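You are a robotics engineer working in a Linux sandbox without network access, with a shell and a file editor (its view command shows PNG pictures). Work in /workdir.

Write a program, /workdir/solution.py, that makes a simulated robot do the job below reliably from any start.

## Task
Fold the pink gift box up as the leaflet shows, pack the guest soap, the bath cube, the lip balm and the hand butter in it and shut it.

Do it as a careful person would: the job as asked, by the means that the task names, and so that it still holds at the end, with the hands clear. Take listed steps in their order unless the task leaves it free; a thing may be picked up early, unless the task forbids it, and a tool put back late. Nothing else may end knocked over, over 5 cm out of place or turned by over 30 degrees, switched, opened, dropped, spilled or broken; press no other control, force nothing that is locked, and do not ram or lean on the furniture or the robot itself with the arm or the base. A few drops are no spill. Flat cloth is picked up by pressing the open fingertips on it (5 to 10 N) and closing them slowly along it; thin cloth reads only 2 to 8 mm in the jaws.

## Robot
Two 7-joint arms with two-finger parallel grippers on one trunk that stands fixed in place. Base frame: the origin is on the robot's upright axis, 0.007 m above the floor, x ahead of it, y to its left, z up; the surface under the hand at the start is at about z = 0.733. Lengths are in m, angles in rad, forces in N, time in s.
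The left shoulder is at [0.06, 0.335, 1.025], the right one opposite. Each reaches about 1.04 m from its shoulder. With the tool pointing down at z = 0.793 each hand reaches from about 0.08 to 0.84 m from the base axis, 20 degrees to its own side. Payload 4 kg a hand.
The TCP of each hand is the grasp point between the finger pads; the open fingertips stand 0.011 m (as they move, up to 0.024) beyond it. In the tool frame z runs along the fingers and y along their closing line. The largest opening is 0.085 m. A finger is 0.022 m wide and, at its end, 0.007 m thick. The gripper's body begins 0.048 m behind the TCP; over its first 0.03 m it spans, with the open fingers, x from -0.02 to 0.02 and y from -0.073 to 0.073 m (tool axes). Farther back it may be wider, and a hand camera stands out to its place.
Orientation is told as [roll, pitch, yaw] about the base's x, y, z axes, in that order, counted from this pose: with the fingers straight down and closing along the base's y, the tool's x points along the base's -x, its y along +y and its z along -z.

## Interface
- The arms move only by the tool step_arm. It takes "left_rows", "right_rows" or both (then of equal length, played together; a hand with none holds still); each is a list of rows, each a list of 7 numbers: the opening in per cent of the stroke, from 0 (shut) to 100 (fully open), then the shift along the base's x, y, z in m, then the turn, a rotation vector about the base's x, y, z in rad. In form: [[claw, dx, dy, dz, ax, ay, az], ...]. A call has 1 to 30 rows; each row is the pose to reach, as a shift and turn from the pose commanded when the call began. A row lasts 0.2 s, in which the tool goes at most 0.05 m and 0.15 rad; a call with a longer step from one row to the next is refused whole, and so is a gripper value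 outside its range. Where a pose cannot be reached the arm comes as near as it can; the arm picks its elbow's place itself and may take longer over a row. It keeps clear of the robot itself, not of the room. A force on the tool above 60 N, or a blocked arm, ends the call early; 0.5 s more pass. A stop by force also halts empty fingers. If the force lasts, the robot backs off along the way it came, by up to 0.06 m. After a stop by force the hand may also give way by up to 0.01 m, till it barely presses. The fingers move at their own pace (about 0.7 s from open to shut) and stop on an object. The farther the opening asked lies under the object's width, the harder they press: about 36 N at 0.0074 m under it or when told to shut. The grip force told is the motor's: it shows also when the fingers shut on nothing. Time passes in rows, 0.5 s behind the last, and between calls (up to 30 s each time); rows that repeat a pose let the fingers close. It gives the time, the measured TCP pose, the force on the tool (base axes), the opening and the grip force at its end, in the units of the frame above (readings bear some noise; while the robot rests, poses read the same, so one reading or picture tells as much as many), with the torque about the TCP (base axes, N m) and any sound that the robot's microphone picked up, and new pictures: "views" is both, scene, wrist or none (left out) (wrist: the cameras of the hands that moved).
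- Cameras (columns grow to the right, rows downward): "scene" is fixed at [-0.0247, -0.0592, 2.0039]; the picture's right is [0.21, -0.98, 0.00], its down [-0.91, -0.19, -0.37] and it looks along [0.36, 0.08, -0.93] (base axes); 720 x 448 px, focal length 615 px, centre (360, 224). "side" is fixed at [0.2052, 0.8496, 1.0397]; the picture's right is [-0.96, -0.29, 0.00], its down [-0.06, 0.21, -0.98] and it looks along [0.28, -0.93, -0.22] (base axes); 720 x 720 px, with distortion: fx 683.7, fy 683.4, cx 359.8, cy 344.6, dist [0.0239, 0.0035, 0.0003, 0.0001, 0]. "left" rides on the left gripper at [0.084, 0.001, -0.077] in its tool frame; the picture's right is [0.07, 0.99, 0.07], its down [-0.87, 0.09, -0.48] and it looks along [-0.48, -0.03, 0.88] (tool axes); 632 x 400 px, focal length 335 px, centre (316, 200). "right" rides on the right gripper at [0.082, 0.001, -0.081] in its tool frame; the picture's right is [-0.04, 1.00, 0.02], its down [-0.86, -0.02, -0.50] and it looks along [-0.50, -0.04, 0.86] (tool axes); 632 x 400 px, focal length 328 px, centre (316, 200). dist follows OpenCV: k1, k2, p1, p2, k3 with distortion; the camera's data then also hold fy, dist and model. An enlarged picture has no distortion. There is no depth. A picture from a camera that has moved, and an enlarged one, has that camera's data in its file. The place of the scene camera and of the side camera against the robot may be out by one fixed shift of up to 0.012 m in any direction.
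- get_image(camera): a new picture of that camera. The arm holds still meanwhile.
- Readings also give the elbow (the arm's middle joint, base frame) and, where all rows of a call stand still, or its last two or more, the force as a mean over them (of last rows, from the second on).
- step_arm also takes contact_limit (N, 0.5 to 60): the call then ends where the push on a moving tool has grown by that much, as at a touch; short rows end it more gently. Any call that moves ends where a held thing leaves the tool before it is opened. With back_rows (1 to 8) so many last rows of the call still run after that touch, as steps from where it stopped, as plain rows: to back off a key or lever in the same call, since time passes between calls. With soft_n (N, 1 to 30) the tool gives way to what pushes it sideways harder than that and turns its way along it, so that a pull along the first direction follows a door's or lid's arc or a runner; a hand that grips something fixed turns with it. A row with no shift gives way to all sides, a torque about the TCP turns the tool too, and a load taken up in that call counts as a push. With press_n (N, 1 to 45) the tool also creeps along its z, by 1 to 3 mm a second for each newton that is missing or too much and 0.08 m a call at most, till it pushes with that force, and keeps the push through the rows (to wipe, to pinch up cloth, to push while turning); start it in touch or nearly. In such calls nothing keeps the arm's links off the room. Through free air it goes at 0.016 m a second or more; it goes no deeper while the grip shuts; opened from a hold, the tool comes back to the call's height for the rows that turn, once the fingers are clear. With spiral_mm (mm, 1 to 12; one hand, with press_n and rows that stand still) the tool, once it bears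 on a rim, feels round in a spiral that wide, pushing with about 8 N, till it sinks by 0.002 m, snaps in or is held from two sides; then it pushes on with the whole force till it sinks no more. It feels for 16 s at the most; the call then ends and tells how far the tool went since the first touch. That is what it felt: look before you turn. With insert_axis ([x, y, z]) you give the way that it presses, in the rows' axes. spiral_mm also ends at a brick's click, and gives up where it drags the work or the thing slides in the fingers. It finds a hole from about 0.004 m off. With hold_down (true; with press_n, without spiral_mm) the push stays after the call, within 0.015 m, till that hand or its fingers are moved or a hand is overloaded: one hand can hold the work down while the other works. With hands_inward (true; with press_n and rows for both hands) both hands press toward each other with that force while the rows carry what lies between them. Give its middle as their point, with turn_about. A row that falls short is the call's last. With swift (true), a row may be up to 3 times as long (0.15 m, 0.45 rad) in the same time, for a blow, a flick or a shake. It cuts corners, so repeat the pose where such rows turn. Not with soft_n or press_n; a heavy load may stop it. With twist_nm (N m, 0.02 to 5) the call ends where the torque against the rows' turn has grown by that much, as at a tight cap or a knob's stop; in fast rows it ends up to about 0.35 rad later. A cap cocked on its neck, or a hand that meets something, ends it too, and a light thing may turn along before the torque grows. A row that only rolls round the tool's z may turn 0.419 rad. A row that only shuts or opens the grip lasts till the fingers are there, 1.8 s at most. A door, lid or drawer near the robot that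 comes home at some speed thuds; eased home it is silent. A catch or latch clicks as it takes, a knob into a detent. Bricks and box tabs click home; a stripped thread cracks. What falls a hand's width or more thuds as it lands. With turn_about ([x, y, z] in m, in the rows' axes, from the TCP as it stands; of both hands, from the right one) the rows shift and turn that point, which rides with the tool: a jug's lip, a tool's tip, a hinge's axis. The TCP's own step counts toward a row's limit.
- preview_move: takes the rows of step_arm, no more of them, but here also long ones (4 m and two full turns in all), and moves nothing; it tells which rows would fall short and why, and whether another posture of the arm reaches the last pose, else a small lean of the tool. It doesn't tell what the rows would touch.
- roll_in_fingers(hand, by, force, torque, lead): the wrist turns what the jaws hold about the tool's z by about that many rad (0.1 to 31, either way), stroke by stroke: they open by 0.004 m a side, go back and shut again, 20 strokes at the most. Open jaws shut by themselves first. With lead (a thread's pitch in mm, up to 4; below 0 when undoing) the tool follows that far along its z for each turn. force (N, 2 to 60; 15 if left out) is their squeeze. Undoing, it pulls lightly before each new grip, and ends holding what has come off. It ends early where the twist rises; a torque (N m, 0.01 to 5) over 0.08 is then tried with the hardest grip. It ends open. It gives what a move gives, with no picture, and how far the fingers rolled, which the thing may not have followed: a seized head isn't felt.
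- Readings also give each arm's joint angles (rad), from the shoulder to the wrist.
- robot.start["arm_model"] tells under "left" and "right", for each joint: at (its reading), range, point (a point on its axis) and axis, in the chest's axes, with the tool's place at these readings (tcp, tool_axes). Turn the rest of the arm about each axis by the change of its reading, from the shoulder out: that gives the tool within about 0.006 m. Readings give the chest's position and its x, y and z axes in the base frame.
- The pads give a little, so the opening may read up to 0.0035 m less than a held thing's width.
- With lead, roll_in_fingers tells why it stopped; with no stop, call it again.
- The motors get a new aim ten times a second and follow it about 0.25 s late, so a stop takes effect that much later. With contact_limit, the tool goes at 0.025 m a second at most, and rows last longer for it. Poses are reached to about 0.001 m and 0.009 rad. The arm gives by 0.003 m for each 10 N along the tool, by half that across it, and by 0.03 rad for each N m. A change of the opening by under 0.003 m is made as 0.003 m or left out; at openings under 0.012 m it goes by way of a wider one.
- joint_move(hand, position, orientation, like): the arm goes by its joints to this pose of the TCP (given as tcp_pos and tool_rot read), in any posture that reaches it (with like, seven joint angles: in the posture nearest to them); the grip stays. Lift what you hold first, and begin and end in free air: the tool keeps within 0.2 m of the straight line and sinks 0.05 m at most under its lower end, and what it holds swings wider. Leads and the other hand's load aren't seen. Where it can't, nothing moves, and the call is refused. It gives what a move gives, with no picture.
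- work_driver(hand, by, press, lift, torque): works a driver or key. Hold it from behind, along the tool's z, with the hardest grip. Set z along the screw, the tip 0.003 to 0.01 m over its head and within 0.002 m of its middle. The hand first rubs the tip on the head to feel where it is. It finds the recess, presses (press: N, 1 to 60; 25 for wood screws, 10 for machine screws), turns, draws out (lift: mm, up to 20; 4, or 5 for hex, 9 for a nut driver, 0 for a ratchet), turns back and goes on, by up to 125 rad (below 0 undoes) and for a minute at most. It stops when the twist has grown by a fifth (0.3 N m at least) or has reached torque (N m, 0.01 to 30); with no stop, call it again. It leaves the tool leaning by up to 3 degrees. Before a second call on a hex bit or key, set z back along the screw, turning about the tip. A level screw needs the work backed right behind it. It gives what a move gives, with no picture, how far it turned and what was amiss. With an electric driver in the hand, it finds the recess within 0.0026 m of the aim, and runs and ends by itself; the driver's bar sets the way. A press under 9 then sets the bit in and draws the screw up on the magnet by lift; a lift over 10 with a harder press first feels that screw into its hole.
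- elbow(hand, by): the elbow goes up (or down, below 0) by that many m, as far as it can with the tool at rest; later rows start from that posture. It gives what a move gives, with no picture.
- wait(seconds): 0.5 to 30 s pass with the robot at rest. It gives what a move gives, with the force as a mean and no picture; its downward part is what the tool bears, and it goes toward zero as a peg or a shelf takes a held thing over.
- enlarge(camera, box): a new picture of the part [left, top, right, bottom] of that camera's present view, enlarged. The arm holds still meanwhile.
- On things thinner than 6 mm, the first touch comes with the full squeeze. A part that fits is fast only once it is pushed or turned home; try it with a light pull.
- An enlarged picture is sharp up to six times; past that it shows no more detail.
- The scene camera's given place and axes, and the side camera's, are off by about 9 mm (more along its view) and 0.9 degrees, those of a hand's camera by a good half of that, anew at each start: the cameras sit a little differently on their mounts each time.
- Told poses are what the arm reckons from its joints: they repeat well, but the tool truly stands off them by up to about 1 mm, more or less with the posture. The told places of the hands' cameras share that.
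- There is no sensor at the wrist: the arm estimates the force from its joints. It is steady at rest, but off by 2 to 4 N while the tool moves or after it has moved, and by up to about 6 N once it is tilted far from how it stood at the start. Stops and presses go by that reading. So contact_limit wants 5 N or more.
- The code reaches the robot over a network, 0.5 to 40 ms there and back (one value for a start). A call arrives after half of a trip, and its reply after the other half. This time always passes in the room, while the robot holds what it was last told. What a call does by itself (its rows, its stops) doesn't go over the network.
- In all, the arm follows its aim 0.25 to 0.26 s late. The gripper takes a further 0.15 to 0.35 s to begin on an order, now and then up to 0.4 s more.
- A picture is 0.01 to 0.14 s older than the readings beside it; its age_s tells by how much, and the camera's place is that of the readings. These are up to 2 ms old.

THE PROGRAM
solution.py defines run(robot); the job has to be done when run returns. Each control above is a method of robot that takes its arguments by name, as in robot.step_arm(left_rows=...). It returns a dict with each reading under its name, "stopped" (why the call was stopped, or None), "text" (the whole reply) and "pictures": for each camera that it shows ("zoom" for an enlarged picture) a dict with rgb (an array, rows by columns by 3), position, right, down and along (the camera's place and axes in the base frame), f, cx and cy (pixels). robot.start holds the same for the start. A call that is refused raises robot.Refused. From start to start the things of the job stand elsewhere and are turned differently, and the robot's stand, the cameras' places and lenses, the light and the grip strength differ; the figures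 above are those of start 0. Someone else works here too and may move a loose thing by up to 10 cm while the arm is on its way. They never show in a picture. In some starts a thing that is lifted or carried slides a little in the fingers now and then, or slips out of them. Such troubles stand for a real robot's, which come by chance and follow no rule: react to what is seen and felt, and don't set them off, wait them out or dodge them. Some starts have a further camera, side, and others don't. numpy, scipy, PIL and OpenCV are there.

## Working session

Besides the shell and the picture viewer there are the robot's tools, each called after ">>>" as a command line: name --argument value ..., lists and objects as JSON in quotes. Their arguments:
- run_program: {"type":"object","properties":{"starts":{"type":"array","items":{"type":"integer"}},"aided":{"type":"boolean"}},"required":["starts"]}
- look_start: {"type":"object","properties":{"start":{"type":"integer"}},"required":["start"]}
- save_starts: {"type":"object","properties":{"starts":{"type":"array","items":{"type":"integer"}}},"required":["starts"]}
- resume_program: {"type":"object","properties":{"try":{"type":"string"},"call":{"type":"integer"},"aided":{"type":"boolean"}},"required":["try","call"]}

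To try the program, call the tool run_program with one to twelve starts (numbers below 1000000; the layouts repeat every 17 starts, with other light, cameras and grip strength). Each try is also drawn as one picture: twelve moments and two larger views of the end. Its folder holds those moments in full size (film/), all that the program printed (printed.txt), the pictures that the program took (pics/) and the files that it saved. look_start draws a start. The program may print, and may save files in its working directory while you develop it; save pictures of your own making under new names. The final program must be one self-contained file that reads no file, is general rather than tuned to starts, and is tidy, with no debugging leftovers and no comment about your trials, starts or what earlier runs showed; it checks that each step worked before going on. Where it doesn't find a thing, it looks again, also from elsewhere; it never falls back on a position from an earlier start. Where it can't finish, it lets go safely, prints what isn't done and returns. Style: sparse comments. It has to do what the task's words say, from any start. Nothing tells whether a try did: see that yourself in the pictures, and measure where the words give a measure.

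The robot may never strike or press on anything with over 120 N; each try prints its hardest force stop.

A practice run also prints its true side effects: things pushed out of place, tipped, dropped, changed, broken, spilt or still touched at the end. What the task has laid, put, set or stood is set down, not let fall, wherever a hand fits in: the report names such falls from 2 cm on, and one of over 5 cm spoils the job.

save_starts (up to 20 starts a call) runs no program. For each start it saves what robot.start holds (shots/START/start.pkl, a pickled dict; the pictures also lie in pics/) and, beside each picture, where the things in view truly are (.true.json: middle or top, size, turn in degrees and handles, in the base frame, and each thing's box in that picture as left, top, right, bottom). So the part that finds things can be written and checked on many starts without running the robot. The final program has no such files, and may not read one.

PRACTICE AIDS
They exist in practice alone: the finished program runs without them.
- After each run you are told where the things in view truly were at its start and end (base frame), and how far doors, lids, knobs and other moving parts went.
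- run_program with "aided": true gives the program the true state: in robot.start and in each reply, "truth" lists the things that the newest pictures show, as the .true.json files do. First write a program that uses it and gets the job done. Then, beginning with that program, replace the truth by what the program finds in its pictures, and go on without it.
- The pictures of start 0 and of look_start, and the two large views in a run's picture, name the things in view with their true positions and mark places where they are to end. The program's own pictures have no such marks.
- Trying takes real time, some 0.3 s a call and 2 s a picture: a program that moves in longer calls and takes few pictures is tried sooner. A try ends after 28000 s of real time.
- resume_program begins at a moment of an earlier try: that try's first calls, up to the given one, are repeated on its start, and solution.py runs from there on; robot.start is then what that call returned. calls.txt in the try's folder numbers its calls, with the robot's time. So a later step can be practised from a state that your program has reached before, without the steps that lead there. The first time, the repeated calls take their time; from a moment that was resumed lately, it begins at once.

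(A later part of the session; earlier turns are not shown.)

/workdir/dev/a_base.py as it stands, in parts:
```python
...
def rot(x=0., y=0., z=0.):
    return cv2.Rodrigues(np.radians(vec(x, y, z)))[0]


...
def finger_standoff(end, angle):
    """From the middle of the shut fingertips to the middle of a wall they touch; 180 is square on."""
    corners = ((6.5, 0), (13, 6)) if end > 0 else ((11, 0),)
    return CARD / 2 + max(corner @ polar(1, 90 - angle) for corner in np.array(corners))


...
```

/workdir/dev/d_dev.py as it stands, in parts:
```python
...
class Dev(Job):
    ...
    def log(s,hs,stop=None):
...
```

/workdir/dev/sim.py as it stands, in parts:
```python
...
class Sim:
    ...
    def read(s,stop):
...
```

>>> run_program --starts '[4,7,8,10,12,13,15,11]' --aided true

```text
start 4: the program ran to its end; ended at 716 s after 482 calls; force stops 0; side effects: none; picture: runs/043_start4/film.png
truly, at the start (base frame, m): pink gift box middle [0.412, 0.23, 0.741], turned -106.0 degrees; guest soap middle [0.471, -0.077, 0.753], turned 24.0 degrees; pink gift box inside top [0.415, 0.229, 0.742], turned -106.0 degrees; bath cube middle [0.381, -0.171, 0.753], turned -55.0 degrees; lip balm middle [0.384, -0.102, 0.752], turned -70.0 degrees; hand butter middle [0.49, -0.141, 0.754], turned -70.0 degrees; gift tray middle [0.436, -0.121, 0.745], turned -70.0 degrees; pink gift box back wall middle [0.492, 0.208, 0.741], turned to -0.0 degrees (shut 90.0, open 0.0); pink gift box left back ear middle [0.52, 0.315, 0.741], turned to 0.0 degrees (shut 90.0, open 0.0); pink gift box left outer wall middle [0.444, 0.346, 0.741], turned to -0.0 degrees (shut 90.0, open 0.0); pink gift box lid middle [0.57, 0.186, 0.741], turned to -0.0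 degrees (shut 90.0, open 0.0); pink gift box left lid wing middle [0.598, 0.283, 0.741], turned to 0.0 degrees (shut 90.0, open 0.0); pink gift box left wall top middle [0.453, 0.377, 0.741], turned to 0.0 degrees (shut 90.0, open 0.0); pink gift box front wall middle [0.332, 0.253, 0.741], turned to 0.0 degrees (shut 90.0, open 0.0); pink gift box right back ear middle [0.46, 0.101, 0.741], turned to 0.0 degrees (shut 90.0, open 0.0); pink gift box left inner wall middle [0.461, 0.408, 0.741], turned to 0.0 degrees (shut 90.0, open 0.0)
truly, at the end (base frame, m): pink gift box middle [0.446, 0.116, 0.741], turned -90.0 degrees; guest soap middle [0.468, 0.082, 0.752], turned 88.0 degrees; pink gift box inside top [0.45, 0.116, 0.742], turned -90.0 degrees; bath cube middle [0.423, 0.078, 0.753], turned -2.0 degrees; lip balm middle [0.426, 0.152, 0.752], turned 7.0 degrees; hand butter middle [0.469, 0.151, 0.753], turned 8.0 degrees; pink gift box left wall top middle [0.446, 0.204, 0.798], turned to 93.2 degrees (shut 90.0, open 0.0); pink gift box right wall top middle [0.446, 0.028, 0.799], turned to 88.8 degrees (shut 90.0, open 0.0); pink gift box left outer wall middle [0.446, 0.207, 0.77], turned to 89.5 degrees (shut 90.0, open 0.0); pink gift box right outer wall middle [0.446, 0.025, 0.77], turned to 89.5 degrees (shut 90.0, open 0.0); pink gift box left lid wing middle [0.447, 0.194, 0.775], turned to 95.4 degrees (shut 90.0, open 0.0); pink gift box left front ear middle [0.415, 0.204, 0.769], turned to 89.5 degrees (shut 90.0, open 0.0); pink gift box left inner wall middle [0.446, 0.2, 0.77], turned to 86.1 degrees (shut 90.0, open 0.0); pink gift box right lid wing middle [0.447, 0.038, 0.775], turned to 93.5 degrees (shut 90.0, open 0.0); pink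 gift box right inner wall middle [0.446, 0.032, 0.77], turned to 90.5 degrees (shut 90.0, open 0.0); pink gift box right front ear middle [0.416, 0.028, 0.769], turned to 89.5 degrees (shut 90.0, open 0.0)
truly, parts that move: pink gift box back wall turns from 90 (shut) to 0 (open) degrees: -0 at the start, -0 to 148.7 on the way, 91.1 at the end; pink gift box left back ear turns from 90 (shut) to 0 (open) degrees: 0 at the start, -26.9 to 153 on the way, 90 at the end; pink gift box left outer wall turns from 90 (shut) to 0 (open) degrees: -0 at the start, -0.1 to 90.4 on the way, 89.5 at the end; pink gift box lid turns from 90 (shut) to 0 (open) degrees: -0 at the start, -1.5 to 91.4 on the way, 91.3 at the end; pink gift box left lid wing turns from 90 (shut) to 0 (open) degrees: 0 at the start, 0 to 161.5 on the way, 95.4 at the end; pink gift box left wall top turns from 90 (shut) to 0 (open) degrees: 0 at the start, 0 to 98.2 on the way, 93.2 at the end; pink gift box front wall turns from 90 (shut) to 0 (open) degrees: 0 at the start, 0 to 144.8 on the way, 89.3 at the end; pink gift box right back ear turns from 90 (shut) to 0 (open) degrees: 0 at the start, -26.9 to 154.9 on the way, 89.5 at the end
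251.5 FAILED ['fold', 'attempt', 'fold_ears'] the left ears do not stay folded
The box is folded, packed and shut.

start 7: the program ran to its end; ended at 391 s after 251 calls; force stops 0; side effects: none; picture: runs/043_start7/film.png
truly, at the start (base frame, m): pink gift box middle [0.441, 0.19, 0.735], turned -94.0 degrees; guest soap middle [0.48, -0.123, 0.747], turned 8.0 degrees; pink gift box inside top [0.445, 0.189, 0.736], turned -94.0 degrees; bath cube middle [0.388, -0.188, 0.748], turned -92.0 degrees; lip balm middle [0.388, -0.123, 0.747], turned -86.0 degrees; hand butter middle [0.479, -0.184, 0.749], turned -86.0 degrees; pink gift box back wall middle [0.524, 0.184, 0.735], turned to -0.0 degrees (shut 90.0, open 0.0); gift tray middle [0.434, -0.153, 0.74], turned -86.0 degrees; pink gift box left back ear middle [0.529, 0.295, 0.735], turned to 0.0 degrees (shut 90.0, open 0.0); pink gift box lid middle [0.605, 0.179, 0.735], turned to -0.0 degrees (shut 90.0, open 0.0); pink gift box left outer wall middle [0.448, 0.309, 0.735], turned to -0.0 degrees (shut 90.0, open 0.0); pink gift box left lid wing middle [0.612, 0.28, 0.735], turned to 0.0 degrees (shut 90.0, open 0.0); pink gift box right back ear middle [0.515, 0.074, 0.735], turned to 0.0 degrees (shut 90.0, open 0.0); pink gift box left wall top middle [0.45, 0.342, 0.735], turned to 0.0 degrees (shut 90.0, open 0.0); pink gift box front wall middle [0.358, 0.195, 0.735], turned to 0.0 degrees (shut 90.0, open 0.0); pink gift box right outer wall middle [0.433, 0.07, 0.735], turned to -0.0 degrees (shut 90.0, open 0.0)
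truly, at the end (base frame, m): pink gift box middle [0.444, 0.165, 0.735], turned -92.0 degrees; guest soap middle [0.48, -0.123, 0.747], turned 8.0 degrees; pink gift box inside top [0.448, 0.165, 0.736], turned -92.0 degrees; bath cube middle [0.388, -0.188, 0.748], turned -92.0 degrees; lip balm middle [0.388, -0.123, 0.747], turned -86.0 degrees; hand butter middle [0.479, -0.184, 0.749], turned -86.0 degrees; pink gift box right lid wing middle [0.501, 0.062, 0.846], turned to 0.0 degrees (shut 90.0, open 0.0); pink gift box left lid wing middle [0.51, 0.263, 0.846], turned to -0.4 degrees (shut 90.0, open 0.0); pink gift box left inner wall middle [0.451, 0.349, 0.736], turned to -0.0 degrees (shut 90.0, open 0.0); pink gift box right front ear middle [0.408, 0.081, 0.763], turned to 92.9 degrees (shut 90.0, open 0.0); pink gift box right inner wall middle [0.436, -0.019, 0.735], turned to -0.1 degrees (shut 90.0, open 0.0); pink gift box left front ear middle [0.416, 0.252, 0.763], turned to 93.7 degrees (shut 90.0, open 0.0); pink gift box left wall top middle [0.45, 0.318, 0.735], turned to 0.8 degrees (shut 90.0, open 0.0); pink gift box right wall top middle [0.437, 0.013, 0.735], turned to 0.1 degrees (shut 90.0, open 0.0); pink gift box right back ear middle [0.472, 0.078, 0.764], turned to 93.8 degrees (shut 90.0, open 0.0); pink gift box left back ear middle [0.52, 0.267, 0.761], turned to -41.8 degrees (shut 90.0, open 0.0)
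truly, parts that move: pink gift box back wall turns from 90 (shut) to 0 (open) degrees: -0 at the start, -0 to 161.2 on the way, 85.8 at the end; pink gift box left back ear turns from 90 (shut) to 0 (open) degrees: 0 at the start, -74.6 to 0 on the way, -41.8 at the end; pink gift box lid turns from 90 (shut) to 0 (open) degrees: -0 at the start, -11.8 to 7.1 on the way, 0.4 at the end; pink gift box left outer wall turns from 90 (shut) to 0 (open) degrees: -0 at the start, -0.1 to 1.2 on the way, 0.3 at the end; pink gift box left lid wing turns from 90 (shut) to 0 (open) degrees: 0 at the start, -0.4 to 0.1 on the way, -0.4 at the end; pink gift box right back ear turns from 90 (shut) to 0 (open) degrees: 0 at the start, -74.6 to 159.5 on the way, 93.8 at the end; pink gift box left wall top turns from 90 (shut) to 0 (open) degrees: 0 at the start, 0 to 1.1 on the way, 0.8 at the end; pink gift box front wall turns from 90 (shut) to 0 (open) degrees: 0 at the start, 0 to 147.3 on the way, 87.6 at the end
296.5 FAILED ['fold', 'attempt', 'fold_ears'] the left ears do not stay folded
339.9 FAILED ['fold', 'attempt', 'fold_ears'] the left ears do not stay folded
383.7 FAILED ['fold', 'attempt', 'fold_ears'] the left ears do not stay folded
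Not done: folding the box, packing the guest soap, packing the bath cube, packing the lip balm, packing the hand butter, shutting the box (the left ears do not stay folded).

start 8: the program ran to its end; ended at 707 s after 480 calls; force stops 0; side effects: none; picture: runs/043_start8/film.png
truly, at the start (base frame, m): pink gift box middle [0.416, 0.238, 0.751], turned -68.0 degrees; guest soap middle [0.511, -0.062, 0.763], turned 7.0 degrees; pink gift box inside top [0.42, 0.24, 0.752], turned -68.0 degrees; bath cube middle [0.419, -0.13, 0.765], turned -93.0 degrees; lip balm middle [0.42, -0.061, 0.762], turned -87.0 degrees; hand butter middle [0.51, -0.127, 0.764], turned -87.0 degrees; gift tray middle [0.465, -0.093, 0.755], turned -87.0 degrees; pink gift box right inner wall middle [0.486, 0.068, 0.751], turned to 0.0 degrees (shut 90.0, open 0.0); pink gift box front wall middle [0.34, 0.207, 0.751], turned to 0.0 degrees (shut 90.0, open 0.0); pink gift box right wall top middle [0.474, 0.097, 0.751], turned to 0.0 degrees (shut 90.0, open 0.0); pink gift box right outer wall middle [0.462, 0.127, 0.751], turned to -0.0 degrees (shut 90.0, open 0.0); pink gift box back wall middle [0.493, 0.27, 0.751], turned to -0.0 degrees (shut 90.0, open 0.0); pink gift box right front ear middle [0.383, 0.104, 0.751], turned to -0.0 degrees (shut 90.0, open 0.0); pink gift box right back ear middle [0.534, 0.166, 0.751], turned to 0.0 degrees (shut 90.0, open 0.0); pink gift box left outer wall middle [0.371, 0.349, 0.751], turned to -0.0 degrees (shut 90.0, open 0.0); pink gift box left front ear middle [0.299, 0.31, 0.751], turned to -0.0 degrees (shut 90.0, open 0.0)
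truly, at the end (base frame, m): pink gift box middle [0.45, 0.121, 0.751], turned -87.0 degrees; guest soap middle [0.478, 0.094, 0.762], turned 95.0 degrees; pink gift box inside top [0.454, 0.121, 0.752], turned -87.0 degrees; bath cube middle [0.432, 0.084, 0.764], turned -2.0 degrees; lip balm middle [0.429, 0.163, 0.761], turned 3.0 degrees; hand butter middle [0.472, 0.167, 0.763], turned -4.0 degrees; pink gift box right wall top middle [0.454, 0.034, 0.809], turned to 89.5 degrees (shut 90.0, open 0.0); pink gift box left wall top middle [0.445, 0.209, 0.809], turned to 92.8 degrees (shut 90.0, open 0.0); pink gift box right outer wall middle [0.455, 0.03, 0.78], turned to 89.5 degrees (shut 90.0, open 0.0); pink gift box left outer wall middle [0.445, 0.212, 0.78], turned to 89.5 degrees (shut 90.0, open 0.0); pink gift box right lid wing middle [0.455, 0.042, 0.785], turned to 91.0 degrees (shut 90.0, open 0.0); pink gift box right inner wall middle [0.454, 0.037, 0.78], turned to 89.8 degrees (shut 90.0, open 0.0); pink gift box left lid wing middle [0.447, 0.199, 0.785], turned to 95.4 degrees (shut 90.0, open 0.0); pink gift box right front ear middle [0.424, 0.032, 0.779], turned to 89.5 degrees (shut 90.0, open 0.0); pink gift box left front ear middle [0.415, 0.207, 0.779], turned to 89.5 degrees (shut 90.0, open 0.0); pink gift box left inner wall middle [0.445, 0.205, 0.78], turned to 86.5 degrees (shut 90.0, open 0.0)
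truly, parts that move: pink gift box right inner wall turns from 90 (shut) to 0 (open) degrees: 0 at the start, -0.2 to 101.6 on the way, 89.8 at the end; pink gift box front wall turns from 90 (shut) to 0 (open) degrees: 0 at the start, 0 to 148.4 on the way, 89.3 at the end; pink gift box right wall top turns from 90 (shut) to 0 (open) degrees: 0 at the start, -0.1 to 97.9 on the way, 89.5 at the end; pink gift box right outer wall turns from 90 (shut) to 0 (open) degrees: -0 at the start, -0 to 90.5 on the way, 89.5 at the end; pink gift box back wall turns from 90 (shut) to 0 (open) degrees: -0 at the start, -0 to 154.7 on the way, 91.1 at the end; pink gift box right front ear turns from 90 (shut) to 0 (open) degrees: -0 at the start, -34.4 to 156.5 on the way, 89.5 at the end; pink gift box right back ear turns from 90 (shut) to 0 (open) degrees: 0 at the start, -52.7 to 157.4 on the way, 89.5 at the end; pink gift box left outer wall turns from 90 (shut) to 0 (open) degrees: -0 at the start, -0.1 to 90.4 on the way, 89.5 at the end
The box is folded, packed and shut.

start 10: the program ran to its end; ended at 375 s after 239 calls; force stops 0; side effects: none; picture: runs/043_start10/film.png
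truly, at the start (base frame, m): pink gift box middle [0.375, 0.281, 0.738], turned -109.0 degrees; guest soap middle [0.453, -0.014, 0.751], turned 18.0 degrees; pink gift box inside top [0.378, 0.28, 0.74], turned -109.0 degrees; bath cube middle [0.371, -0.101, 0.752], turned -82.0 degrees; lip balm middle [0.359, -0.03, 0.749], turned -76.0 degrees; hand butter middle [0.464, -0.08, 0.75], turned -76.0 degrees; pink gift box left lid wing middle [0.563, 0.324, 0.738], turned to 0.0 degrees (shut 90.0, open 0.0); pink gift box left back ear middle [0.487, 0.36, 0.738], turned to 0.0 degrees (shut 90.0, open 0.0); pink gift box lid middle [0.53, 0.229, 0.738], turned to -0.0 degrees (shut 90.0, open 0.0); pink gift box back wall middle [0.453, 0.255, 0.738], turned to -0.0 degrees (shut 90.0, open 0.0); pink gift box left outer wall middle [0.413, 0.395, 0.738], turned to -0.0 degrees (shut 90.0, open 0.0); pink gift box tuck flap middle [0.604, 0.204, 0.738], turned to -0.0 degrees (shut 90.0, open 0.0); pink gift box left wall top middle [0.423, 0.426, 0.738], turned to 0.0 degrees (shut 90.0, open 0.0); pink gift box left inner wall middle [0.433, 0.456, 0.738], turned to 0.0 degrees (shut 90.0, open 0.0); gift tray middle [0.412, -0.054, 0.743], turned -76.0 degrees; pink gift box right lid wing middle [0.499, 0.133, 0.738], turned to 0.0 degrees (shut 90.0, open 0.0)
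truly, at the end (base frame, m): pink gift box middle [0.387, 0.268, 0.738], turned -91.0 degrees; guest soap middle [0.453, -0.014, 0.751], turned 18.0 degrees; pink gift box inside top [0.391, 0.268, 0.74], turned -91.0 degrees; bath cube middle [0.371, -0.101, 0.752], turned -82.0 degrees; lip balm middle [0.359, -0.03, 0.749], turned -76.0 degrees; hand butter middle [0.464, -0.08, 0.75], turned -76.0 degrees; pink gift box left lid wing middle [0.452, 0.367, 0.849], turned to 0.1 degrees (shut 90.0, open 0.0); pink gift box right lid wing middle [0.447, 0.165, 0.849], turned to 0.1 degrees (shut 90.0, open 0.0); pink gift box left front ear middle [0.358, 0.355, 0.767], turned to 92.5 degrees (shut 90.0, open 0.0); pink gift box left inner wall middle [0.392, 0.452, 0.739], turned to -0.0 degrees (shut 90.0, open 0.0); pink gift box right front ear middle [0.353, 0.182, 0.767], turned to 92.2 degrees (shut 90.0, open 0.0); pink gift box right inner wall middle [0.383, 0.084, 0.739], turned to -0.1 degrees (shut 90.0, open 0.0); pink gift box left wall top middle [0.391, 0.42, 0.738], turned to 0.6 degrees (shut 90.0, open 0.0); pink gift box right wall top middle [0.383, 0.115, 0.739], turned to 0.1 degrees (shut 90.0, open 0.0); pink gift box right back ear middle [0.418, 0.18, 0.768], turned to 92.1 degrees (shut 90.0, open 0.0); pink gift box left back ear middle [0.462, 0.371, 0.765], turned to -42.8 degrees (shut 90.0, open 0.0)
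truly, parts that move: pink gift box left lid wing turns from 90 (shut) to 0 (open) degrees: 0 at the start, 0 to 0.1 on the way, 0.1 at the end; pink gift box left back ear turns from 90 (shut) to 0 (open) degrees: 0 at the start, -77.1 to 0 on the way, -42.8 at the end; pink gift box lid turns from 90 (shut) to 0 (open) degrees: -0 at the start, -8.2 to 8.3 on the way, 0.5 at the end; pink gift box back wall turns from 90 (shut) to 0 (open) degrees: -0 at the start, -0 to 162.1 on the way, 85.5 at the end; pink gift box left outer wall turns from 90 (shut) to 0 (open) degrees: -0 at the start, -0.1 to 6.2 on the way, 0 at the end; pink gift box tuck flap turns from 90 (shut) to 0 (open) degrees: -0 at the start, -0 to -0 on the way, 0 at the end; pink gift box left wall top turns from 90 (shut) to 0 (open) degrees: 0 at the start, 0 to 1.9 on the way, 0.6 at the end; pink gift box left inner wall turns from 90 (shut) to 0 (open) degrees: 0 at the start, 0 to 0 on the way, -0 at the end
280.8 FAILED ['fold', 'attempt', 'fold_ears'] the left ears do not stay folded
323.7 FAILED ['fold', 'attempt', 'fold_ears'] the left ears do not stay folded
367.4 FAILED ['fold', 'attempt', 'fold_ears'] the left ears do not stay folded
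Not done: folding the box, packing the guest soap, packing the bath cube, packing the lip balm, packing the hand butter, shutting the box (the left ears do not stay folded).

start 12: the program ran to its end; ended at 703 s after 463 calls; force stops 0; side effects: none; picture: runs/043_start12/film.png
truly, at the start (base frame, m): pink gift box middle [0.413, 0.28, 0.743], turned -69.0 degrees; guest soap middle [0.505, -0.035, 0.756], turned 12.0 degrees; pink gift box inside top [0.416, 0.281, 0.744], turned -69.0 degrees; bath cube middle [0.416, -0.112, 0.757], turned -88.0 degrees; lip balm middle [0.411, -0.042, 0.755], turned -82.0 degrees; hand butter middle [0.509, -0.1, 0.757], turned -82.0 degrees; gift tray middle [0.46, -0.07, 0.748], turned -82.0 degrees; pink gift box lid middle [0.567, 0.338, 0.743], turned to -0.0 degrees (shut 90.0, open 0.0); pink gift box back wall middle [0.49, 0.309, 0.743], turned to -0.0 degrees (shut 90.0, open 0.0); pink gift box left lid wing middle [0.532, 0.432, 0.743], turned to 0.0 degrees (shut 90.0, open 0.0); pink gift box left back ear middle [0.45, 0.412, 0.743], turned to 0.0 degrees (shut 90.0, open 0.0); pink gift box tuck flap middle [0.639, 0.365, 0.743], turned to -0.0 degrees (shut 90.0, open 0.0); pink gift box right lid wing middle [0.603, 0.244, 0.743], turned to 0.0 degrees (shut 90.0, open 0.0); pink gift box left outer wall middle [0.37, 0.392, 0.743], turned to -0.0 degrees (shut 90.0, open 0.0); pink gift box right back ear middle [0.528, 0.204, 0.743], turned to 0.0 degrees (shut 90.0, open 0.0); pink gift box left wall top middle [0.359, 0.422, 0.743], turned to 0.0 degrees (shut 90.0, open 0.0)
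truly, at the end (base frame, m): pink gift box middle [0.447, 0.136, 0.743], turned -89.0 degrees; guest soap middle [0.471, 0.103, 0.755], turned 90.0 degrees; pink gift box inside top [0.451, 0.136, 0.744], turned -89.0 degrees; bath cube middle [0.425, 0.098, 0.756], turned 0.0 degrees; lip balm middle [0.426, 0.172, 0.754], turned 8.0 degrees; hand butter middle [0.468, 0.173, 0.756], turned 8.0 degrees; pink gift box right wall top middle [0.448, 0.048, 0.801], turned to 82.4 degrees (shut 90.0, open 0.0); pink gift box left wall top middle [0.445, 0.223, 0.801], turned to 90.1 degrees (shut 90.0, open 0.0); pink gift box right outer wall middle [0.448, 0.045, 0.772], turned to 89.6 degrees (shut 90.0, open 0.0); pink gift box left outer wall middle [0.445, 0.227, 0.772], turned to 89.5 degrees (shut 90.0, open 0.0); pink gift box right lid wing middle [0.448, 0.058, 0.778], turned to 94.1 degrees (shut 90.0, open 0.0); pink gift box right inner wall middle [0.448, 0.052, 0.773], turned to 96.8 degrees (shut 90.0, open 0.0); pink gift box right front ear middle [0.417, 0.048, 0.771], turned to 89.5 degrees (shut 90.0, open 0.0); pink gift box left lid wing middle [0.446, 0.213, 0.778], turned to 95.7 degrees (shut 90.0, open 0.0); pink gift box left inner wall middle [0.445, 0.22, 0.773], turned to 89.2 degrees (shut 90.0, open 0.0); pink gift box left front ear middle [0.415, 0.223, 0.771], turned to 89.5 degrees (shut 90.0, open 0.0)
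truly, parts that move: pink gift box lid turns from 90 (shut) to 0 (open) degrees: -0 at the start, -3.2 to 91.4 on the way, 91.3 at the end; pink gift box back wall turns from 90 (shut) to 0 (open) degrees: -0 at the start, -0 to 153.3 on the way, 91.1 at the end; pink gift box left lid wing turns from 90 (shut) to 0 (open) degrees: 0 at the start, 0 to 161.6 on the way, 95.7 at the end; pink gift box left back ear turns from 90 (shut) to 0 (open) degrees: 0 at the start, -48.4 to 155.7 on the way, 90 at the end; pink gift box tuck flap turns from 90 (shut) to 0 (open) degrees: -0 at the start, -0 to 123.1 on the way, 88.2 at the end; pink gift box right lid wing turns from 90 (shut) to 0 (open) degrees: 0 at the start, -13 to 161.7 on the way, 94.1 at the end; pink gift box left outer wall turns from 90 (shut) to 0 (open) degrees: -0 at the start, -0.1 to 90.4 on the way, 89.5 at the end; pink gift box right back ear turns from 90 (shut) to 0 (open) degrees: 0 at the start, -48.4 to 157.7 on the way, 89.5 at the end
The box is folded, packed and shut.

start 13: the program ran to its end; ended at 694 s after 466 calls; force stops 0; side effects: none; picture: runs/043_start13/film.png
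truly, at the start (base frame, m): pink gift box middle [0.422, 0.133, 0.746], turned -91.0 degrees; guest soap middle [0.498, -0.161, 0.758], turned 14.0 degrees; pink gift box inside top [0.426, 0.133, 0.748], turned -91.0 degrees; bath cube middle [0.424, -0.238, 0.759], turned 98.0 degrees; lip balm middle [0.403, -0.172, 0.757], turned -80.0 degrees; hand butter middle [0.504, -0.222, 0.759], turned -80.0 degrees; pink gift box back wall middle [0.505, 0.131, 0.746], turned to -0.0 degrees (shut 90.0, open 0.0); pink gift box left outer wall middle [0.424, 0.253, 0.746], turned to -0.0 degrees (shut 90.0, open 0.0); pink gift box front wall middle [0.339, 0.134, 0.746], turned to 0.0 degrees (shut 90.0, open 0.0); pink gift box left back ear middle [0.506, 0.242, 0.746], turned to 0.0 degrees (shut 90.0, open 0.0); pink gift box left front ear middle [0.343, 0.246, 0.746], turned to -0.0 degrees (shut 90.0, open 0.0); pink gift box left wall top middle [0.425, 0.285, 0.746], turned to 0.0 degrees (shut 90.0, open 0.0); pink gift box right outer wall middle [0.419, 0.013, 0.746], turned to -0.0 degrees (shut 90.0, open 0.0); pink gift box right back ear middle [0.501, 0.02, 0.746], turned to 0.0 degrees (shut 90.0, open 0.0); pink gift box left inner wall middle [0.426, 0.317, 0.746], turned to 0.0 degrees (shut 90.0, open 0.0); pink gift box lid middle [0.586, 0.129, 0.746], turned to -0.0 degrees (shut 90.0, open 0.0)
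truly, at the end (base frame, m): pink gift box middle [0.447, 0.108, 0.746], turned -89.0 degrees; guest soap middle [0.471, 0.077, 0.757], turned 90.0 degrees; pink gift box inside top [0.451, 0.108, 0.748], turned -89.0 degrees; bath cube middle [0.428, 0.073, 0.758], turned 180.0 degrees; lip balm middle [0.428, 0.146, 0.756], turned -2.0 degrees; hand butter middle [0.471, 0.146, 0.758], turned 0.0 degrees; pink gift box right wall top middle [0.449, 0.021, 0.804], turned to 88.3 degrees (shut 90.0, open 0.0); pink gift box left wall top middle [0.445, 0.196, 0.804], turned to 92.8 degrees (shut 90.0, open 0.0); pink gift box right outer wall middle [0.449, 0.017, 0.776], turned to 89.5 degrees (shut 90.0, open 0.0); pink gift box left outer wall middle [0.445, 0.199, 0.776], turned to 89.5 degrees (shut 90.0, open 0.0); pink gift box right lid wing middle [0.449, 0.031, 0.781], turned to 95.7 degrees (shut 90.0, open 0.0); pink gift box left lid wing middle [0.446, 0.186, 0.781], turned to 95.1 degrees (shut 90.0, open 0.0); pink gift box right inner wall middle [0.449, 0.024, 0.776], turned to 90.9 degrees (shut 90.0, open 0.0); pink gift box right front ear middle [0.418, 0.02, 0.774], turned to 89.5 degrees (shut 90.0, open 0.0); pink gift box left front ear middle [0.414, 0.195, 0.774], turned to 89.5 degrees (shut 90.0, open 0.0); pink gift box left inner wall middle [0.445, 0.192, 0.775], turned to 86.5 degrees (shut 90.0, open 0.0)
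truly, parts that move: pink gift box back wall turns from 90 (shut) to 0 (open) degrees: -0 at the start, -0 to 153.8 on the way, 91.1 at the end; pink gift box left outer wall turns from 90 (shut) to 0 (open) degrees: -0 at the start, -0.1 to 90.4 on the way, 89.5 at the end; pink gift box front wall turns from 90 (shut) to 0 (open) degrees: 0 at the start, 0 to 147.6 on the way, 89.3 at the end; pink gift box left back ear turns from 90 (shut) to 0 (open) degrees: 0 at the start, -49.8 to 156 on the way, 90.1 at the end; pink gift box left front ear turns from 90 (shut) to 0 (open) degrees: -0 at the start, -30.6 to 159.5 on the way, 89.5 at the end; pink gift box left wall top turns from 90 (shut) to 0 (open) degrees: 0 at the start, 0 to 98.9 on the way, 92.8 at the end; pink gift box right outer wall turns from 90 (shut) to 0 (open) degrees: -0 at the start, -0 to 90.4 on the way, 89.5 at the end; pink gift box right back ear turns from 90 (shut) to 0 (open) degrees: 0 at the start, -49.8 to 156.6 on the way, 89.5 at the end
The box is folded, packed and shut.

start 15: the program ran to its end; ended at 710 s after 486 calls; force stops 0; side effects: none; picture: runs/043_start15/film.png
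truly, at the start (base frame, m): pink gift box middle [0.441, 0.157, 0.751], turned -76.0 degrees; guest soap middle [0.461, -0.172, 0.764], turned 10.0 degrees; pink gift box inside top [0.445, 0.158, 0.752], turned -76.0 degrees; bath cube middle [0.446, -0.248, 0.764], turned -78.0 degrees; lip balm middle [0.373, -0.176, 0.763], turned -84.0 degrees; hand butter middle [0.359, -0.238, 0.764], turned 82.0 degrees; gift tray middle [0.418, -0.204, 0.756], turned -84.0 degrees; pink gift box front wall middle [0.36, 0.137, 0.751], turned to 0.0 degrees (shut 90.0, open 0.0); pink gift box right outer wall middle [0.47, 0.041, 0.751], turned to -0.0 degrees (shut 90.0, open 0.0); pink gift box back wall middle [0.521, 0.177, 0.751], turned to -0.0 degrees (shut 90.0, open 0.0); pink gift box right front ear middle [0.388, 0.03, 0.751], turned to -0.0 degrees (shut 90.0, open 0.0); pink gift box right back ear middle [0.547, 0.069, 0.751], turned to 0.0 degrees (shut 90.0, open 0.0); pink gift box right wall top middle [0.477, 0.009, 0.751], turned to 0.0 degrees (shut 90.0, open 0.0); pink gift box left outer wall middle [0.412, 0.274, 0.751], turned to -0.0 degrees (shut 90.0, open 0.0); pink gift box right inner wall middle [0.485, -0.021, 0.751], turned to 0.0 degrees (shut 90.0, open 0.0); pink gift box left front ear middle [0.335, 0.246, 0.751], turned to -0.0 degrees (shut 90.0, open 0.0)
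truly, at the end (base frame, m): pink gift box middle [0.45, 0.111, 0.751], turned -89.0 degrees; guest soap middle [0.476, 0.078, 0.762], turned 91.0 degrees; pink gift box inside top [0.454, 0.111, 0.752], turned -89.0 degrees; bath cube middle [0.43, 0.073, 0.763], turned 0.0 degrees; lip balm middle [0.431, 0.149, 0.762], turned 0.0 degrees; hand butter middle [0.473, 0.15, 0.763], turned 173.0 degrees; pink gift box left wall top middle [0.448, 0.199, 0.809], turned to 92.8 degrees (shut 90.0, open 0.0); pink gift box right wall top middle [0.452, 0.023, 0.809], turned to 92.6 degrees (shut 90.0, open 0.0); pink gift box left outer wall middle [0.448, 0.202, 0.78], turned to 89.5 degrees (shut 90.0, open 0.0); pink gift box right outer wall middle [0.452, 0.02, 0.78], turned to 89.5 degrees (shut 90.0, open 0.0); pink gift box right lid wing middle [0.452, 0.032, 0.786], turned to 92.9 degrees (shut 90.0, open 0.0); pink gift box left lid wing middle [0.449, 0.188, 0.786], turned to 95.4 degrees (shut 90.0, open 0.0); pink gift box left front ear middle [0.417, 0.198, 0.779], turned to 89.5 degrees (shut 90.0, open 0.0); pink gift box left inner wall middle [0.448, 0.195, 0.78], turned to 86.5 degrees (shut 90.0, open 0.0); pink gift box right inner wall middle [0.452, 0.027, 0.78], turned to 86.6 degrees (shut 90.0, open 0.0); pink gift box right front ear middle [0.421, 0.023, 0.779], turned to 89.5 degrees (shut 90.0, open 0.0)
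truly, parts that move: pink gift box front wall turns from 90 (shut) to 0 (open) degrees: 0 at the start, 0 to 146.9 on the way, 89.3 at the end; pink gift box right outer wall turns from 90 (shut) to 0 (open) degrees: -0 at the start, -0 to 90.4 on the way, 89.5 at the end; pink gift box back wall turns from 90 (shut) to 0 (open) degrees: -0 at the start, -0 to 151.6 on the way, 91.2 at the end; pink gift box right front ear turns from 90 (shut) to 0 (open) degrees: -0 at the start, -27.9 to 157.1 on the way, 89.5 at the end; pink gift box right back ear turns from 90 (shut) to 0 (open) degrees: 0 at the start, -40.1 to 157.4 on the way, 89.5 at the end; pink gift box right wall top turns from 90 (shut) to 0 (open) degrees: 0 at the start, 0 to 98.1 on the way, 92.6 at the end; pink gift box left outer wall turns from 90 (shut) to 0 (open) degrees: -0 at the start, -0.1 to 90.4 on the way, 89.5 at the end; pink gift box right inner wall turns from 90 (shut) to 0 (open) degrees: 0 at the start, -0.1 to 99.6 on the way, 86.6 at the end
The box is folded, packed and shut.

start 11: the program ran to its end; ended at 679 s after 448 calls; force stops 0; side effects: none; picture: runs/043_start11/film.png
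truly, at the start (base frame, m): pink gift box middle [0.363, 0.053, 0.746], turned -114.0 degrees; guest soap middle [0.418, -0.242, 0.758], turned 14.0 degrees; pink gift box inside top [0.367, 0.052, 0.748], turned -114.0 degrees; bath cube middle [0.334, -0.319, 0.76], turned -86.0 degrees; lip balm middle [0.327, -0.251, 0.757], turned -80.0 degrees; hand butter middle [0.424, -0.306, 0.758], turned -80.0 degrees; pink gift box back wall middle [0.439, 0.019, 0.746], turned to -0.0 degrees (shut 90.0, open 0.0); pink gift box right back ear middle [0.392, -0.082, 0.746], turned to 0.0 degrees (shut 90.0, open 0.0); pink gift box right outer wall middle [0.314, -0.056, 0.746], turned to -0.0 degrees (shut 90.0, open 0.0); pink gift box right wall top middle [0.301, -0.086, 0.746], turned to 0.0 degrees (shut 90.0, open 0.0); pink gift box front wall middle [0.288, 0.087, 0.746], turned to 0.0 degrees (shut 90.0, open 0.0); pink gift box right front ear middle [0.243, -0.015, 0.746], turned to -0.0 degrees (shut 90.0, open 0.0); pink gift box lid middle [0.513, -0.014, 0.746], turned to -0.0 degrees (shut 90.0, open 0.0); pink gift box right lid wing middle [0.473, -0.106, 0.746], turned to 0.0 degrees (shut 90.0, open 0.0); pink gift box right inner wall middle [0.288, -0.115, 0.746], turned to 0.0 degrees (shut 90.0, open 0.0); gift tray middle [0.375, -0.277, 0.75], turned -80.0 degrees
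truly, at the end (base frame, m): pink gift box middle [0.446, 0.064, 0.746], turned -90.0 degrees; guest soap middle [0.469, 0.031, 0.757], turned 89.0 degrees; pink gift box inside top [0.45, 0.064, 0.748], turned -90.0 degrees; bath cube middle [0.426, 0.028, 0.76], turned -1.0 degrees; lip balm middle [0.428, 0.102, 0.756], turned 1.0 degrees; hand butter middle [0.471, 0.101, 0.758], turned 1.0 degrees; pink gift box left wall top middle [0.445, 0.152, 0.804], turned to 89.5 degrees (shut 90.0, open 0.0); pink gift box right wall top middle [0.446, -0.024, 0.804], turned to 93.0 degrees (shut 90.0, open 0.0); pink gift box left outer wall middle [0.445, 0.155, 0.775], turned to 89.5 degrees (shut 90.0, open 0.0); pink gift box right outer wall middle [0.446, -0.027, 0.775], turned to 89.5 degrees (shut 90.0, open 0.0); pink gift box right lid wing middle [0.447, -0.015, 0.781], turned to 92.5 degrees (shut 90.0, open 0.0); pink gift box left lid wing middle [0.446, 0.141, 0.781], turned to 96.9 degrees (shut 90.0, open 0.0); pink gift box left inner wall middle [0.445, 0.148, 0.776], turned to 89.8 degrees (shut 90.0, open 0.0); pink gift box left front ear middle [0.414, 0.151, 0.774], turned to 89.5 degrees (shut 90.0, open 0.0); pink gift box right front ear middle [0.416, -0.024, 0.774], turned to 89.5 degrees (shut 90.0, open 0.0); pink gift box right inner wall middle [0.446, -0.02, 0.775], turned to 86.3 degrees (shut 90.0, open 0.0)
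truly, parts that move: pink gift box back wall turns from 90 (shut) to 0 (open) degrees: -0 at the start, -0 to 153.8 on the way, 91.2 at the end; pink gift box right back ear turns from 90 (shut) to 0 (open) degrees: 0 at the start, -51.2 to 154.2 on the way, 89.5 at the end; pink gift box right outer wall turns from 90 (shut) to 0 (open) degrees: -0 at the start, -0 to 90.4 on the way, 89.5 at the end; pink gift box right wall top turns from 90 (shut) to 0 (open) degrees: 0 at the start, 0 to 97.9 on the way, 93 at the end; pink gift box front wall turns from 90 (shut) to 0 (open) degrees: 0 at the start, 0 to 146.9 on the way, 89.2 at the end; pink gift box right front ear turns from 90 (shut) to 0 (open) degrees: -0 at the start, -27.9 to 159.2 on the way, 89.5 at the end; pink gift box lid turns from 90 (shut) to 0 (open) degrees: -0 at the start, -4.3 to 91.3 on the way, 91.3 at the end; pink gift box right lid wing turns from 90 (shut) to 0 (open) degrees: 0 at the start, -13.9 to 160.5 on the way, 92.5 at the end
The box is folded, packed and shut.
```

```bash
cd /workdir/runs; for s in 7 10 4; do echo == $s; awk '/LOOK.*ront_wall.*fw~.*lfe~/{p=1} p{print} /FAILED/{exit}' 043_start$s/log.txt | grep -v "ront_wall\|t_wall_go" | cut -c1-130; done
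```

```text
== 7
150.1 back_wall l=7
153.3 back_wall bw=127 l=1
154.2 fold_wall Re[-0 5 2]F[-0 5 1] bw=136 lbe=-2 rbe=-2
155.1 fold_wall Re[0 11 7]F[1 10 7] bw=141 lbe=-8 rbe=-8
156.0 fold_wall Re[0 16 12]F[1 15 13] bw=146 lbe=-18 rbe=-18
156.9 fold_wall Re[0 18 15]F[3 15 16] SYNC bw=149 lbe=-28 rbe=-28
157.7 fold_wall Re[0 2 2]F[5 16 20] bw=151 lbe=-36 rbe=-36
158.4 fold_wall Re[0 2 2]F[4 17 19] bw=154 lbe=-47 l=-5 rbe=-47
159.1 fold_wall Re[0 1 2]F[3 16 19] bw=158 lbe=-60 l=-12 rbe=-60
166.6 fold_wall bw=161 lbe=-75 l=-10 rbe=-75 fw=71
169.5 back_wall Re[-1 -18 -14]F[-0 0 -1] SYNC lbe=-42 l=2
173.8 back_wall bw=98
180.6 back_wall rbe=-42
185.0 LOOK d19 back_wall moved 3 match 0.64 fw~85 bw~99 lbe~8 rbe~-3
205.2 front_ear rfe=-11
209.3 front_ear bw=95 rfe=160
218.4 front_ear rfe=93
221.7 _back_ear Re[2 3 0]F[4 4 -2] rbe=-46
225.5 _back_ear rbe=68
228.6 _back_ear bw=84 l=1 rbe=160
237.5 _back_ear rbe=94
243.2 LOOK d23 fold_ears moved 1 match 0.89 bw~85 lbe~7 rfe~94 rbe~94
264.5 front_ear lfe=160
273.0 front_ear lfe=94
276.2 _back_ear lbe=-52
278.7 _back_ear lbe=-42
296.5 LOOK d27 fold_ears moved 2 match 0.89 bw~85 lfe~95 lbe~-42
296.5 FAILED ['fold', 'attempt', 'fold_ears'] the left ears do not stay folded
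== 10
134.2 back_wall box[-1 -1 13 0 7] lbe=-8 l=8 low=6 lwt=2
137.6 back_wall lbe=-0 l=1 bw=128 low=-0
138.5 fold_wall Re[0 5 2]F[-0 7 1] lbe=-2 bw=136
139.4 fold_wall Re[0 10 8]F[1 11 6] lbe=-6 bw=140 rbe=-5
140.3 fold_wall Re[1 15 14]F[4 14 14] box[0 -3 1 -1 0] lbe=-11 bw=143 rbe=-11
141.0 fold_wall Re[0 17 17]F[4 15 18] box[0 -4 1 -1 0] lbe=-17 bw=145 rbe=-17
141.8 fold_wall Re[0 18 18]F[4 16 20] box[0 -4 1 -1 0] lbe=-22 bw=147 rbe=-22
142.5 fold_wall Re[0 19 19]F[6 16 22] box[0 -4 1 -1 0] lbe=-26 bw=149 rbe=-26
143.2 fold_wall Re[0 19 19]F[6 16 23] box[0 -4 1 -1 0] lbe=-30 rbe=-30
143.9 fold_wall Re[0 19 20]F[5 16 22] SYNC box[0 -4 1 -1 0] lbe=-35 bw=151 rbe=-35
144.6 fold_wall Re[0 0 0]F[6 16 23] box[0 -4 1 -1 0] lbe=-41 l=-1 bw=153 fw=84 rbe=-41
145.3 fold_wall Re[0 1 3]F[5 17 26] box[0 -4 1 -1 0] lbe=-48 l=-3 bw=155 fw=80 rbe=-48
152.8 fold_wall box[0 -4 1 -1 0] lbe=-77 l=-8 bw=162 fw=66 rbe=-77
156.5 back_wall Re[-0 -19 -20]F[1 3 -3] SYNC box[0 -4 1 -1 0] lbe=-43 l=2 fw=69
160.3 back_wall box[0 -4 1 -1 0] bw=99
162.4 back_wall box[0 -4 1 -1 0]
166.2 back_wall box[0 -4 1 -1 0] rbe=-43
167.2 back_wall box[0 -4 1 -1 0]
170.5 back_wall box[0 -4 1 -1 0]
170.5 LOOK d17 back_wall moved 7 match 0.84 bw~100 lbe~-4 rbe~-4
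192.8 front_ear bw=95 rfe=159
201.9 front_ear rfe=92
206.3 _back_ear bw=92 rbe=-47
209.6 _back_ear box[-3 1 1 0 0] bw=84 rbe=65
212.0 _back_ear l=1 rbe=156
220.9 _back_ear rbe=92
226.4 LOOK d20 fold_ears moved 2 match 0.93 bw~85 lbe~-4 rfe~93 rbe~93
248.2 front_ear lfe=159
256.6 front_ear lfe=93
259.8 _back_ear lbe=-52
262.3 _back_ear lbe=-43
280.8 LOOK d24 fold_ears moved 0 match 0.90 bw~85 lfe~94 lbe~-43
280.8 FAILED ['fold', 'attempt', 'fold_ears'] the left ears do not stay folded
== 4
126.2 back_wall l=7 lwt=2
129.4 back_wall bw=128 l=1
130.4 fold_wall Re[-0 4 3]F[0 5 4] bw=136 lbe=-2 rbe=-2
131.3 fold_wall Re[-0 7 9]F[3 9 10] box[-1 -5 1 -2 0] bw=139 lbe=-4 rbe=-3
132.2 fold_wall Re[-1 10 15]F[3 8 18] box[-1 -7 1 -2 0] bw=141 lbe=-7 rbe=-6
133.2 fold_wall Re[-1 12 19]F[4 9 22] box[-1 -8 1 -3 0] lbe=-9 rbe=-8
133.9 fold_wall Re[-1 13 21]F[6 9 24] box[-1 -9 1 -3 0] bw=143 lbe=-11 rbe=-11
134.6 fold_wall Re[-1 14 22]F[5 10 26] box[-1 -9 1 -3 0] lbe=-14 rbe=-13
135.4 fold_wall Re[-1 14 23]F[5 9 26] box[-1 -9 1 -3 0] bw=145 lbe=-16 rbe=-16
136.1 fold_wall Re[-1 15 24]F[7 9 27] box[-1 -9 1 -3 0] lbe=-18 rbe=-18
136.8 fold_wall Re[-1 15 23]F[7 9 27] box[-1 -9 1 -3 0] bw=147 lbe=-20 rbe=-20
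137.6 fold_wall Re[-1 15 24]F[5 10 27] box[-1 -9 1 -3 0] lbe=-22 rbe=-22
138.3 fold_wall Re[-1 15 24]F[6 10 27] box[-1 -9 1 -3 0] lbe=-24 rbe=-24
139.1 fold_wall Re[-1 14 24]F[6 9 27] box[-1 -9 1 -3 0] bw=149 lbe=-26 rbe=-26
139.8 fold_wall Re[-1 3 6]F[3 3 7] box[-1 -10 1 -3 0] bw=147
147.3 fold_wall box[-1 -10 1 -3 0]
150.2 back_wall box[-1 -10 1 -4 0] lbe=-12 l=3
153.8 back_wall box[-1 -10 1 -4 0] bw=87 l=2
156.0 back_wall box[-1 -10 1 -4 0] rbe=-12
160.6 back_wall box[-1 -10 1 -3 0]
161.6 back_wall box[-1 -10 1 -3 0]
161.6 LOOK d14 back_wall moved 18 match 0.85 bw~87 lfe~117 lbe~-13 rbe~-12
179.7 front_ear rfe=159
188.9 front_ear rfe=93
195.2 _back_ear rbe=68
197.6 _back_ear bw=79 rbe=155
204.1 _back_ear bw=77
206.5 _back_ear rbe=91
212.1 LOOK d17 fold_ears moved 1 match 0.91 bw~77 lfe~117 rfe~94 rbe~92 err [0.3, 1.8, 1.2, 0.1, 0.0]
233.0 _back_ear lbe=69
236.7 _back_ear lbe=153
245.5 _back_ear lbe=90
251.5 LOOK d21 fold_ears moved 2 match 0.84 bw~77 lfe~-11 lbe~92
251.5 FAILED ['fold', 'attempt', 'fold_ears'] the left ears do not stay folded
```

```bash
cd /workdir/dev && cat > ov.py <<'E'
import json,sys,re,glob,numpy as np
exec(open('a_base.py').read())
for r in sorted(glob.glob('../runs/04[03]_*')):
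    L={l.split()[0]:l for l in open(r+'/log.txt') if 'fold_wall' in l}; out={-1:[],1:[]}; synced=False
    for l in open(f'{r}/states.txt'):
        d=json.loads(l)
        if d['fn']=='overfold_wall':
            b=d['box']; t=d['T']['pink gift box']; ln=L.get(str(d['t']),''); m=re.search(r'Re\[(.*?)\]F\[(.*?)\]',ln)
            if not m: continue
            p=(np.array(d['aim']['right'][:3])-(b['x'],b['y'],b['z']))@rot(z=b['yaw'])+(0 if 'SYNC' in ln else np.array(m[1].split(),float))
            end=1 if p[1]>0 else -1; y,z=p[1:]*(end,1)-(54,1.5); R=np.hypot(y,z); a=np.degrees(np.arctan2(z,y)+np.arcsin(finger_standoff(end,169)/R))
            dy=((np.array(t['centre'])*1000-(b['x'],b['y'],0))@rot(z=b['yaw']))[1]
            out[end].append('%.0f/%.0f r%.0f F%.0f%s'%(a,d['T']['back wall' if end>0 else 'front wall']['now'],R,np.linalg.norm(np.array(m[2].split(),float)),' d%.0f'%dy if abs(dy)>1.5 else ''))
    print(r[8:],'F:',' | '.join(out[-1][-4:][::2]),' B:',' | '.join(out[1][1:][::-2][::-1][:6]))
E
python3 ov.py; grep -h "LOOK.*back_wall.*bw~" ../runs/04[03]_*/log.txt | grep -o " bw~[0-9]*" | tr -d '\n'
```

```text
040_start1 F: 143/143 r47 F11 d3 | 148/146 r48 F9 d3  B: 138/140 r47 F14 d-4 | 143/144 r49 F23 d-6 | 147/147 r48 F27 d-6 | 148/149 r48 F28 d-6 | 150/151 r48 F29 d-6 | 150/150 r49 F8 d-6
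040_start11 F: 144/144 r47 F13 | 149/148 r46 F11  B: 143/147 r42 F21 | 149/153 r42 F26 | 151/155 r42 F9
040_start20 F: 134/136 r46 F7 | 147/147 r46 F16  B: 138/141 r43 F15 | 144/148 r43 F23 | 148/152 r43 F27 | 151/154 r43 F9
040_start6 F: 133/136 r46 F5 | 146/145 r48 F10 d4  B: 144/141 r50 F19 d-7 | 147/143 r51 F27 d-9 | 149/145 r51 F27 d-9 | 150/146 r52 F29 d-10 | 149/146 r52 F10 d-10
043_start10 F: 143/143 r48 F12 d2 | 147/146 r48 F9 d2  B: 137/140 r45 F13 d-2 | 143/145 r46 F24 d-4 | 147/149 r46 F28 d-4 | 149/151 r46 F28 d-4 | 153/155 r47 F31 d-4
043_start11 F: 144/144 r47 F13 | 147/147 r46 F10  B: 139/142 r44 F12 | 148/150 r44 F26 | 150/154 r43 F8
043_start12 F: 144/143 r48 F12 d2 | 147/146 r47 F8 d2  B: 137/141 r45 F13 | 145/148 r46 F24 d-3 | 149/151 r46 F27 d-3 | 151/153 r46 F10 d-3
043_start13 F: 143/144 r47 F14 | 148/148 r47 F9  B: 138/141 r44 F14 | 145/148 r45 F25 d-2 | 149/151 r44 F27 d-2 | 149/153 r44 F6 d-2
043_start15 F: 144/144 r47 F12 | 147/147 r47 F9  B: 138/141 r44 F12 d-2 | 147/147 r48 F24 d-7 | 150/150 r47 F28 d-7 | 150/151 r47 F10 d-7
043_start4 F: 133/136 r46 F4 | 147/145 r48 F9 d4  B: 143/141 r50 F20 d-7 | 146/143 r51 F26 d-9 | 148/145 r52 F28 d-9 | 149/147 r51 F29 d-9 | 149/148 r51 F29 d-9 | 149/147 r52 F8 d-10
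043_start7 F: 144/144 r46 F14 | 148/147 r47 F9  B: 142/146 r44 F20 | 148/151 r43 F26 | 154/158 r44 F25
043_start8 F: 134/137 r46 F6 | 148/148 r45 F16  B: 142/146 r44 F20 | 147/151 r45 F25 d-2 | 149/154 r45 F11 d-2
 bw~90 bw~88 bw~92 bw~88 bw~93 bw~88 bw~86 bw~85 bw~100 bw~92 bw~88 bw~92 bw~88 bw~92 bw~89 bw~90 bw~88 bw~87 bw~87 bw~99 bw~92 bw~88
```

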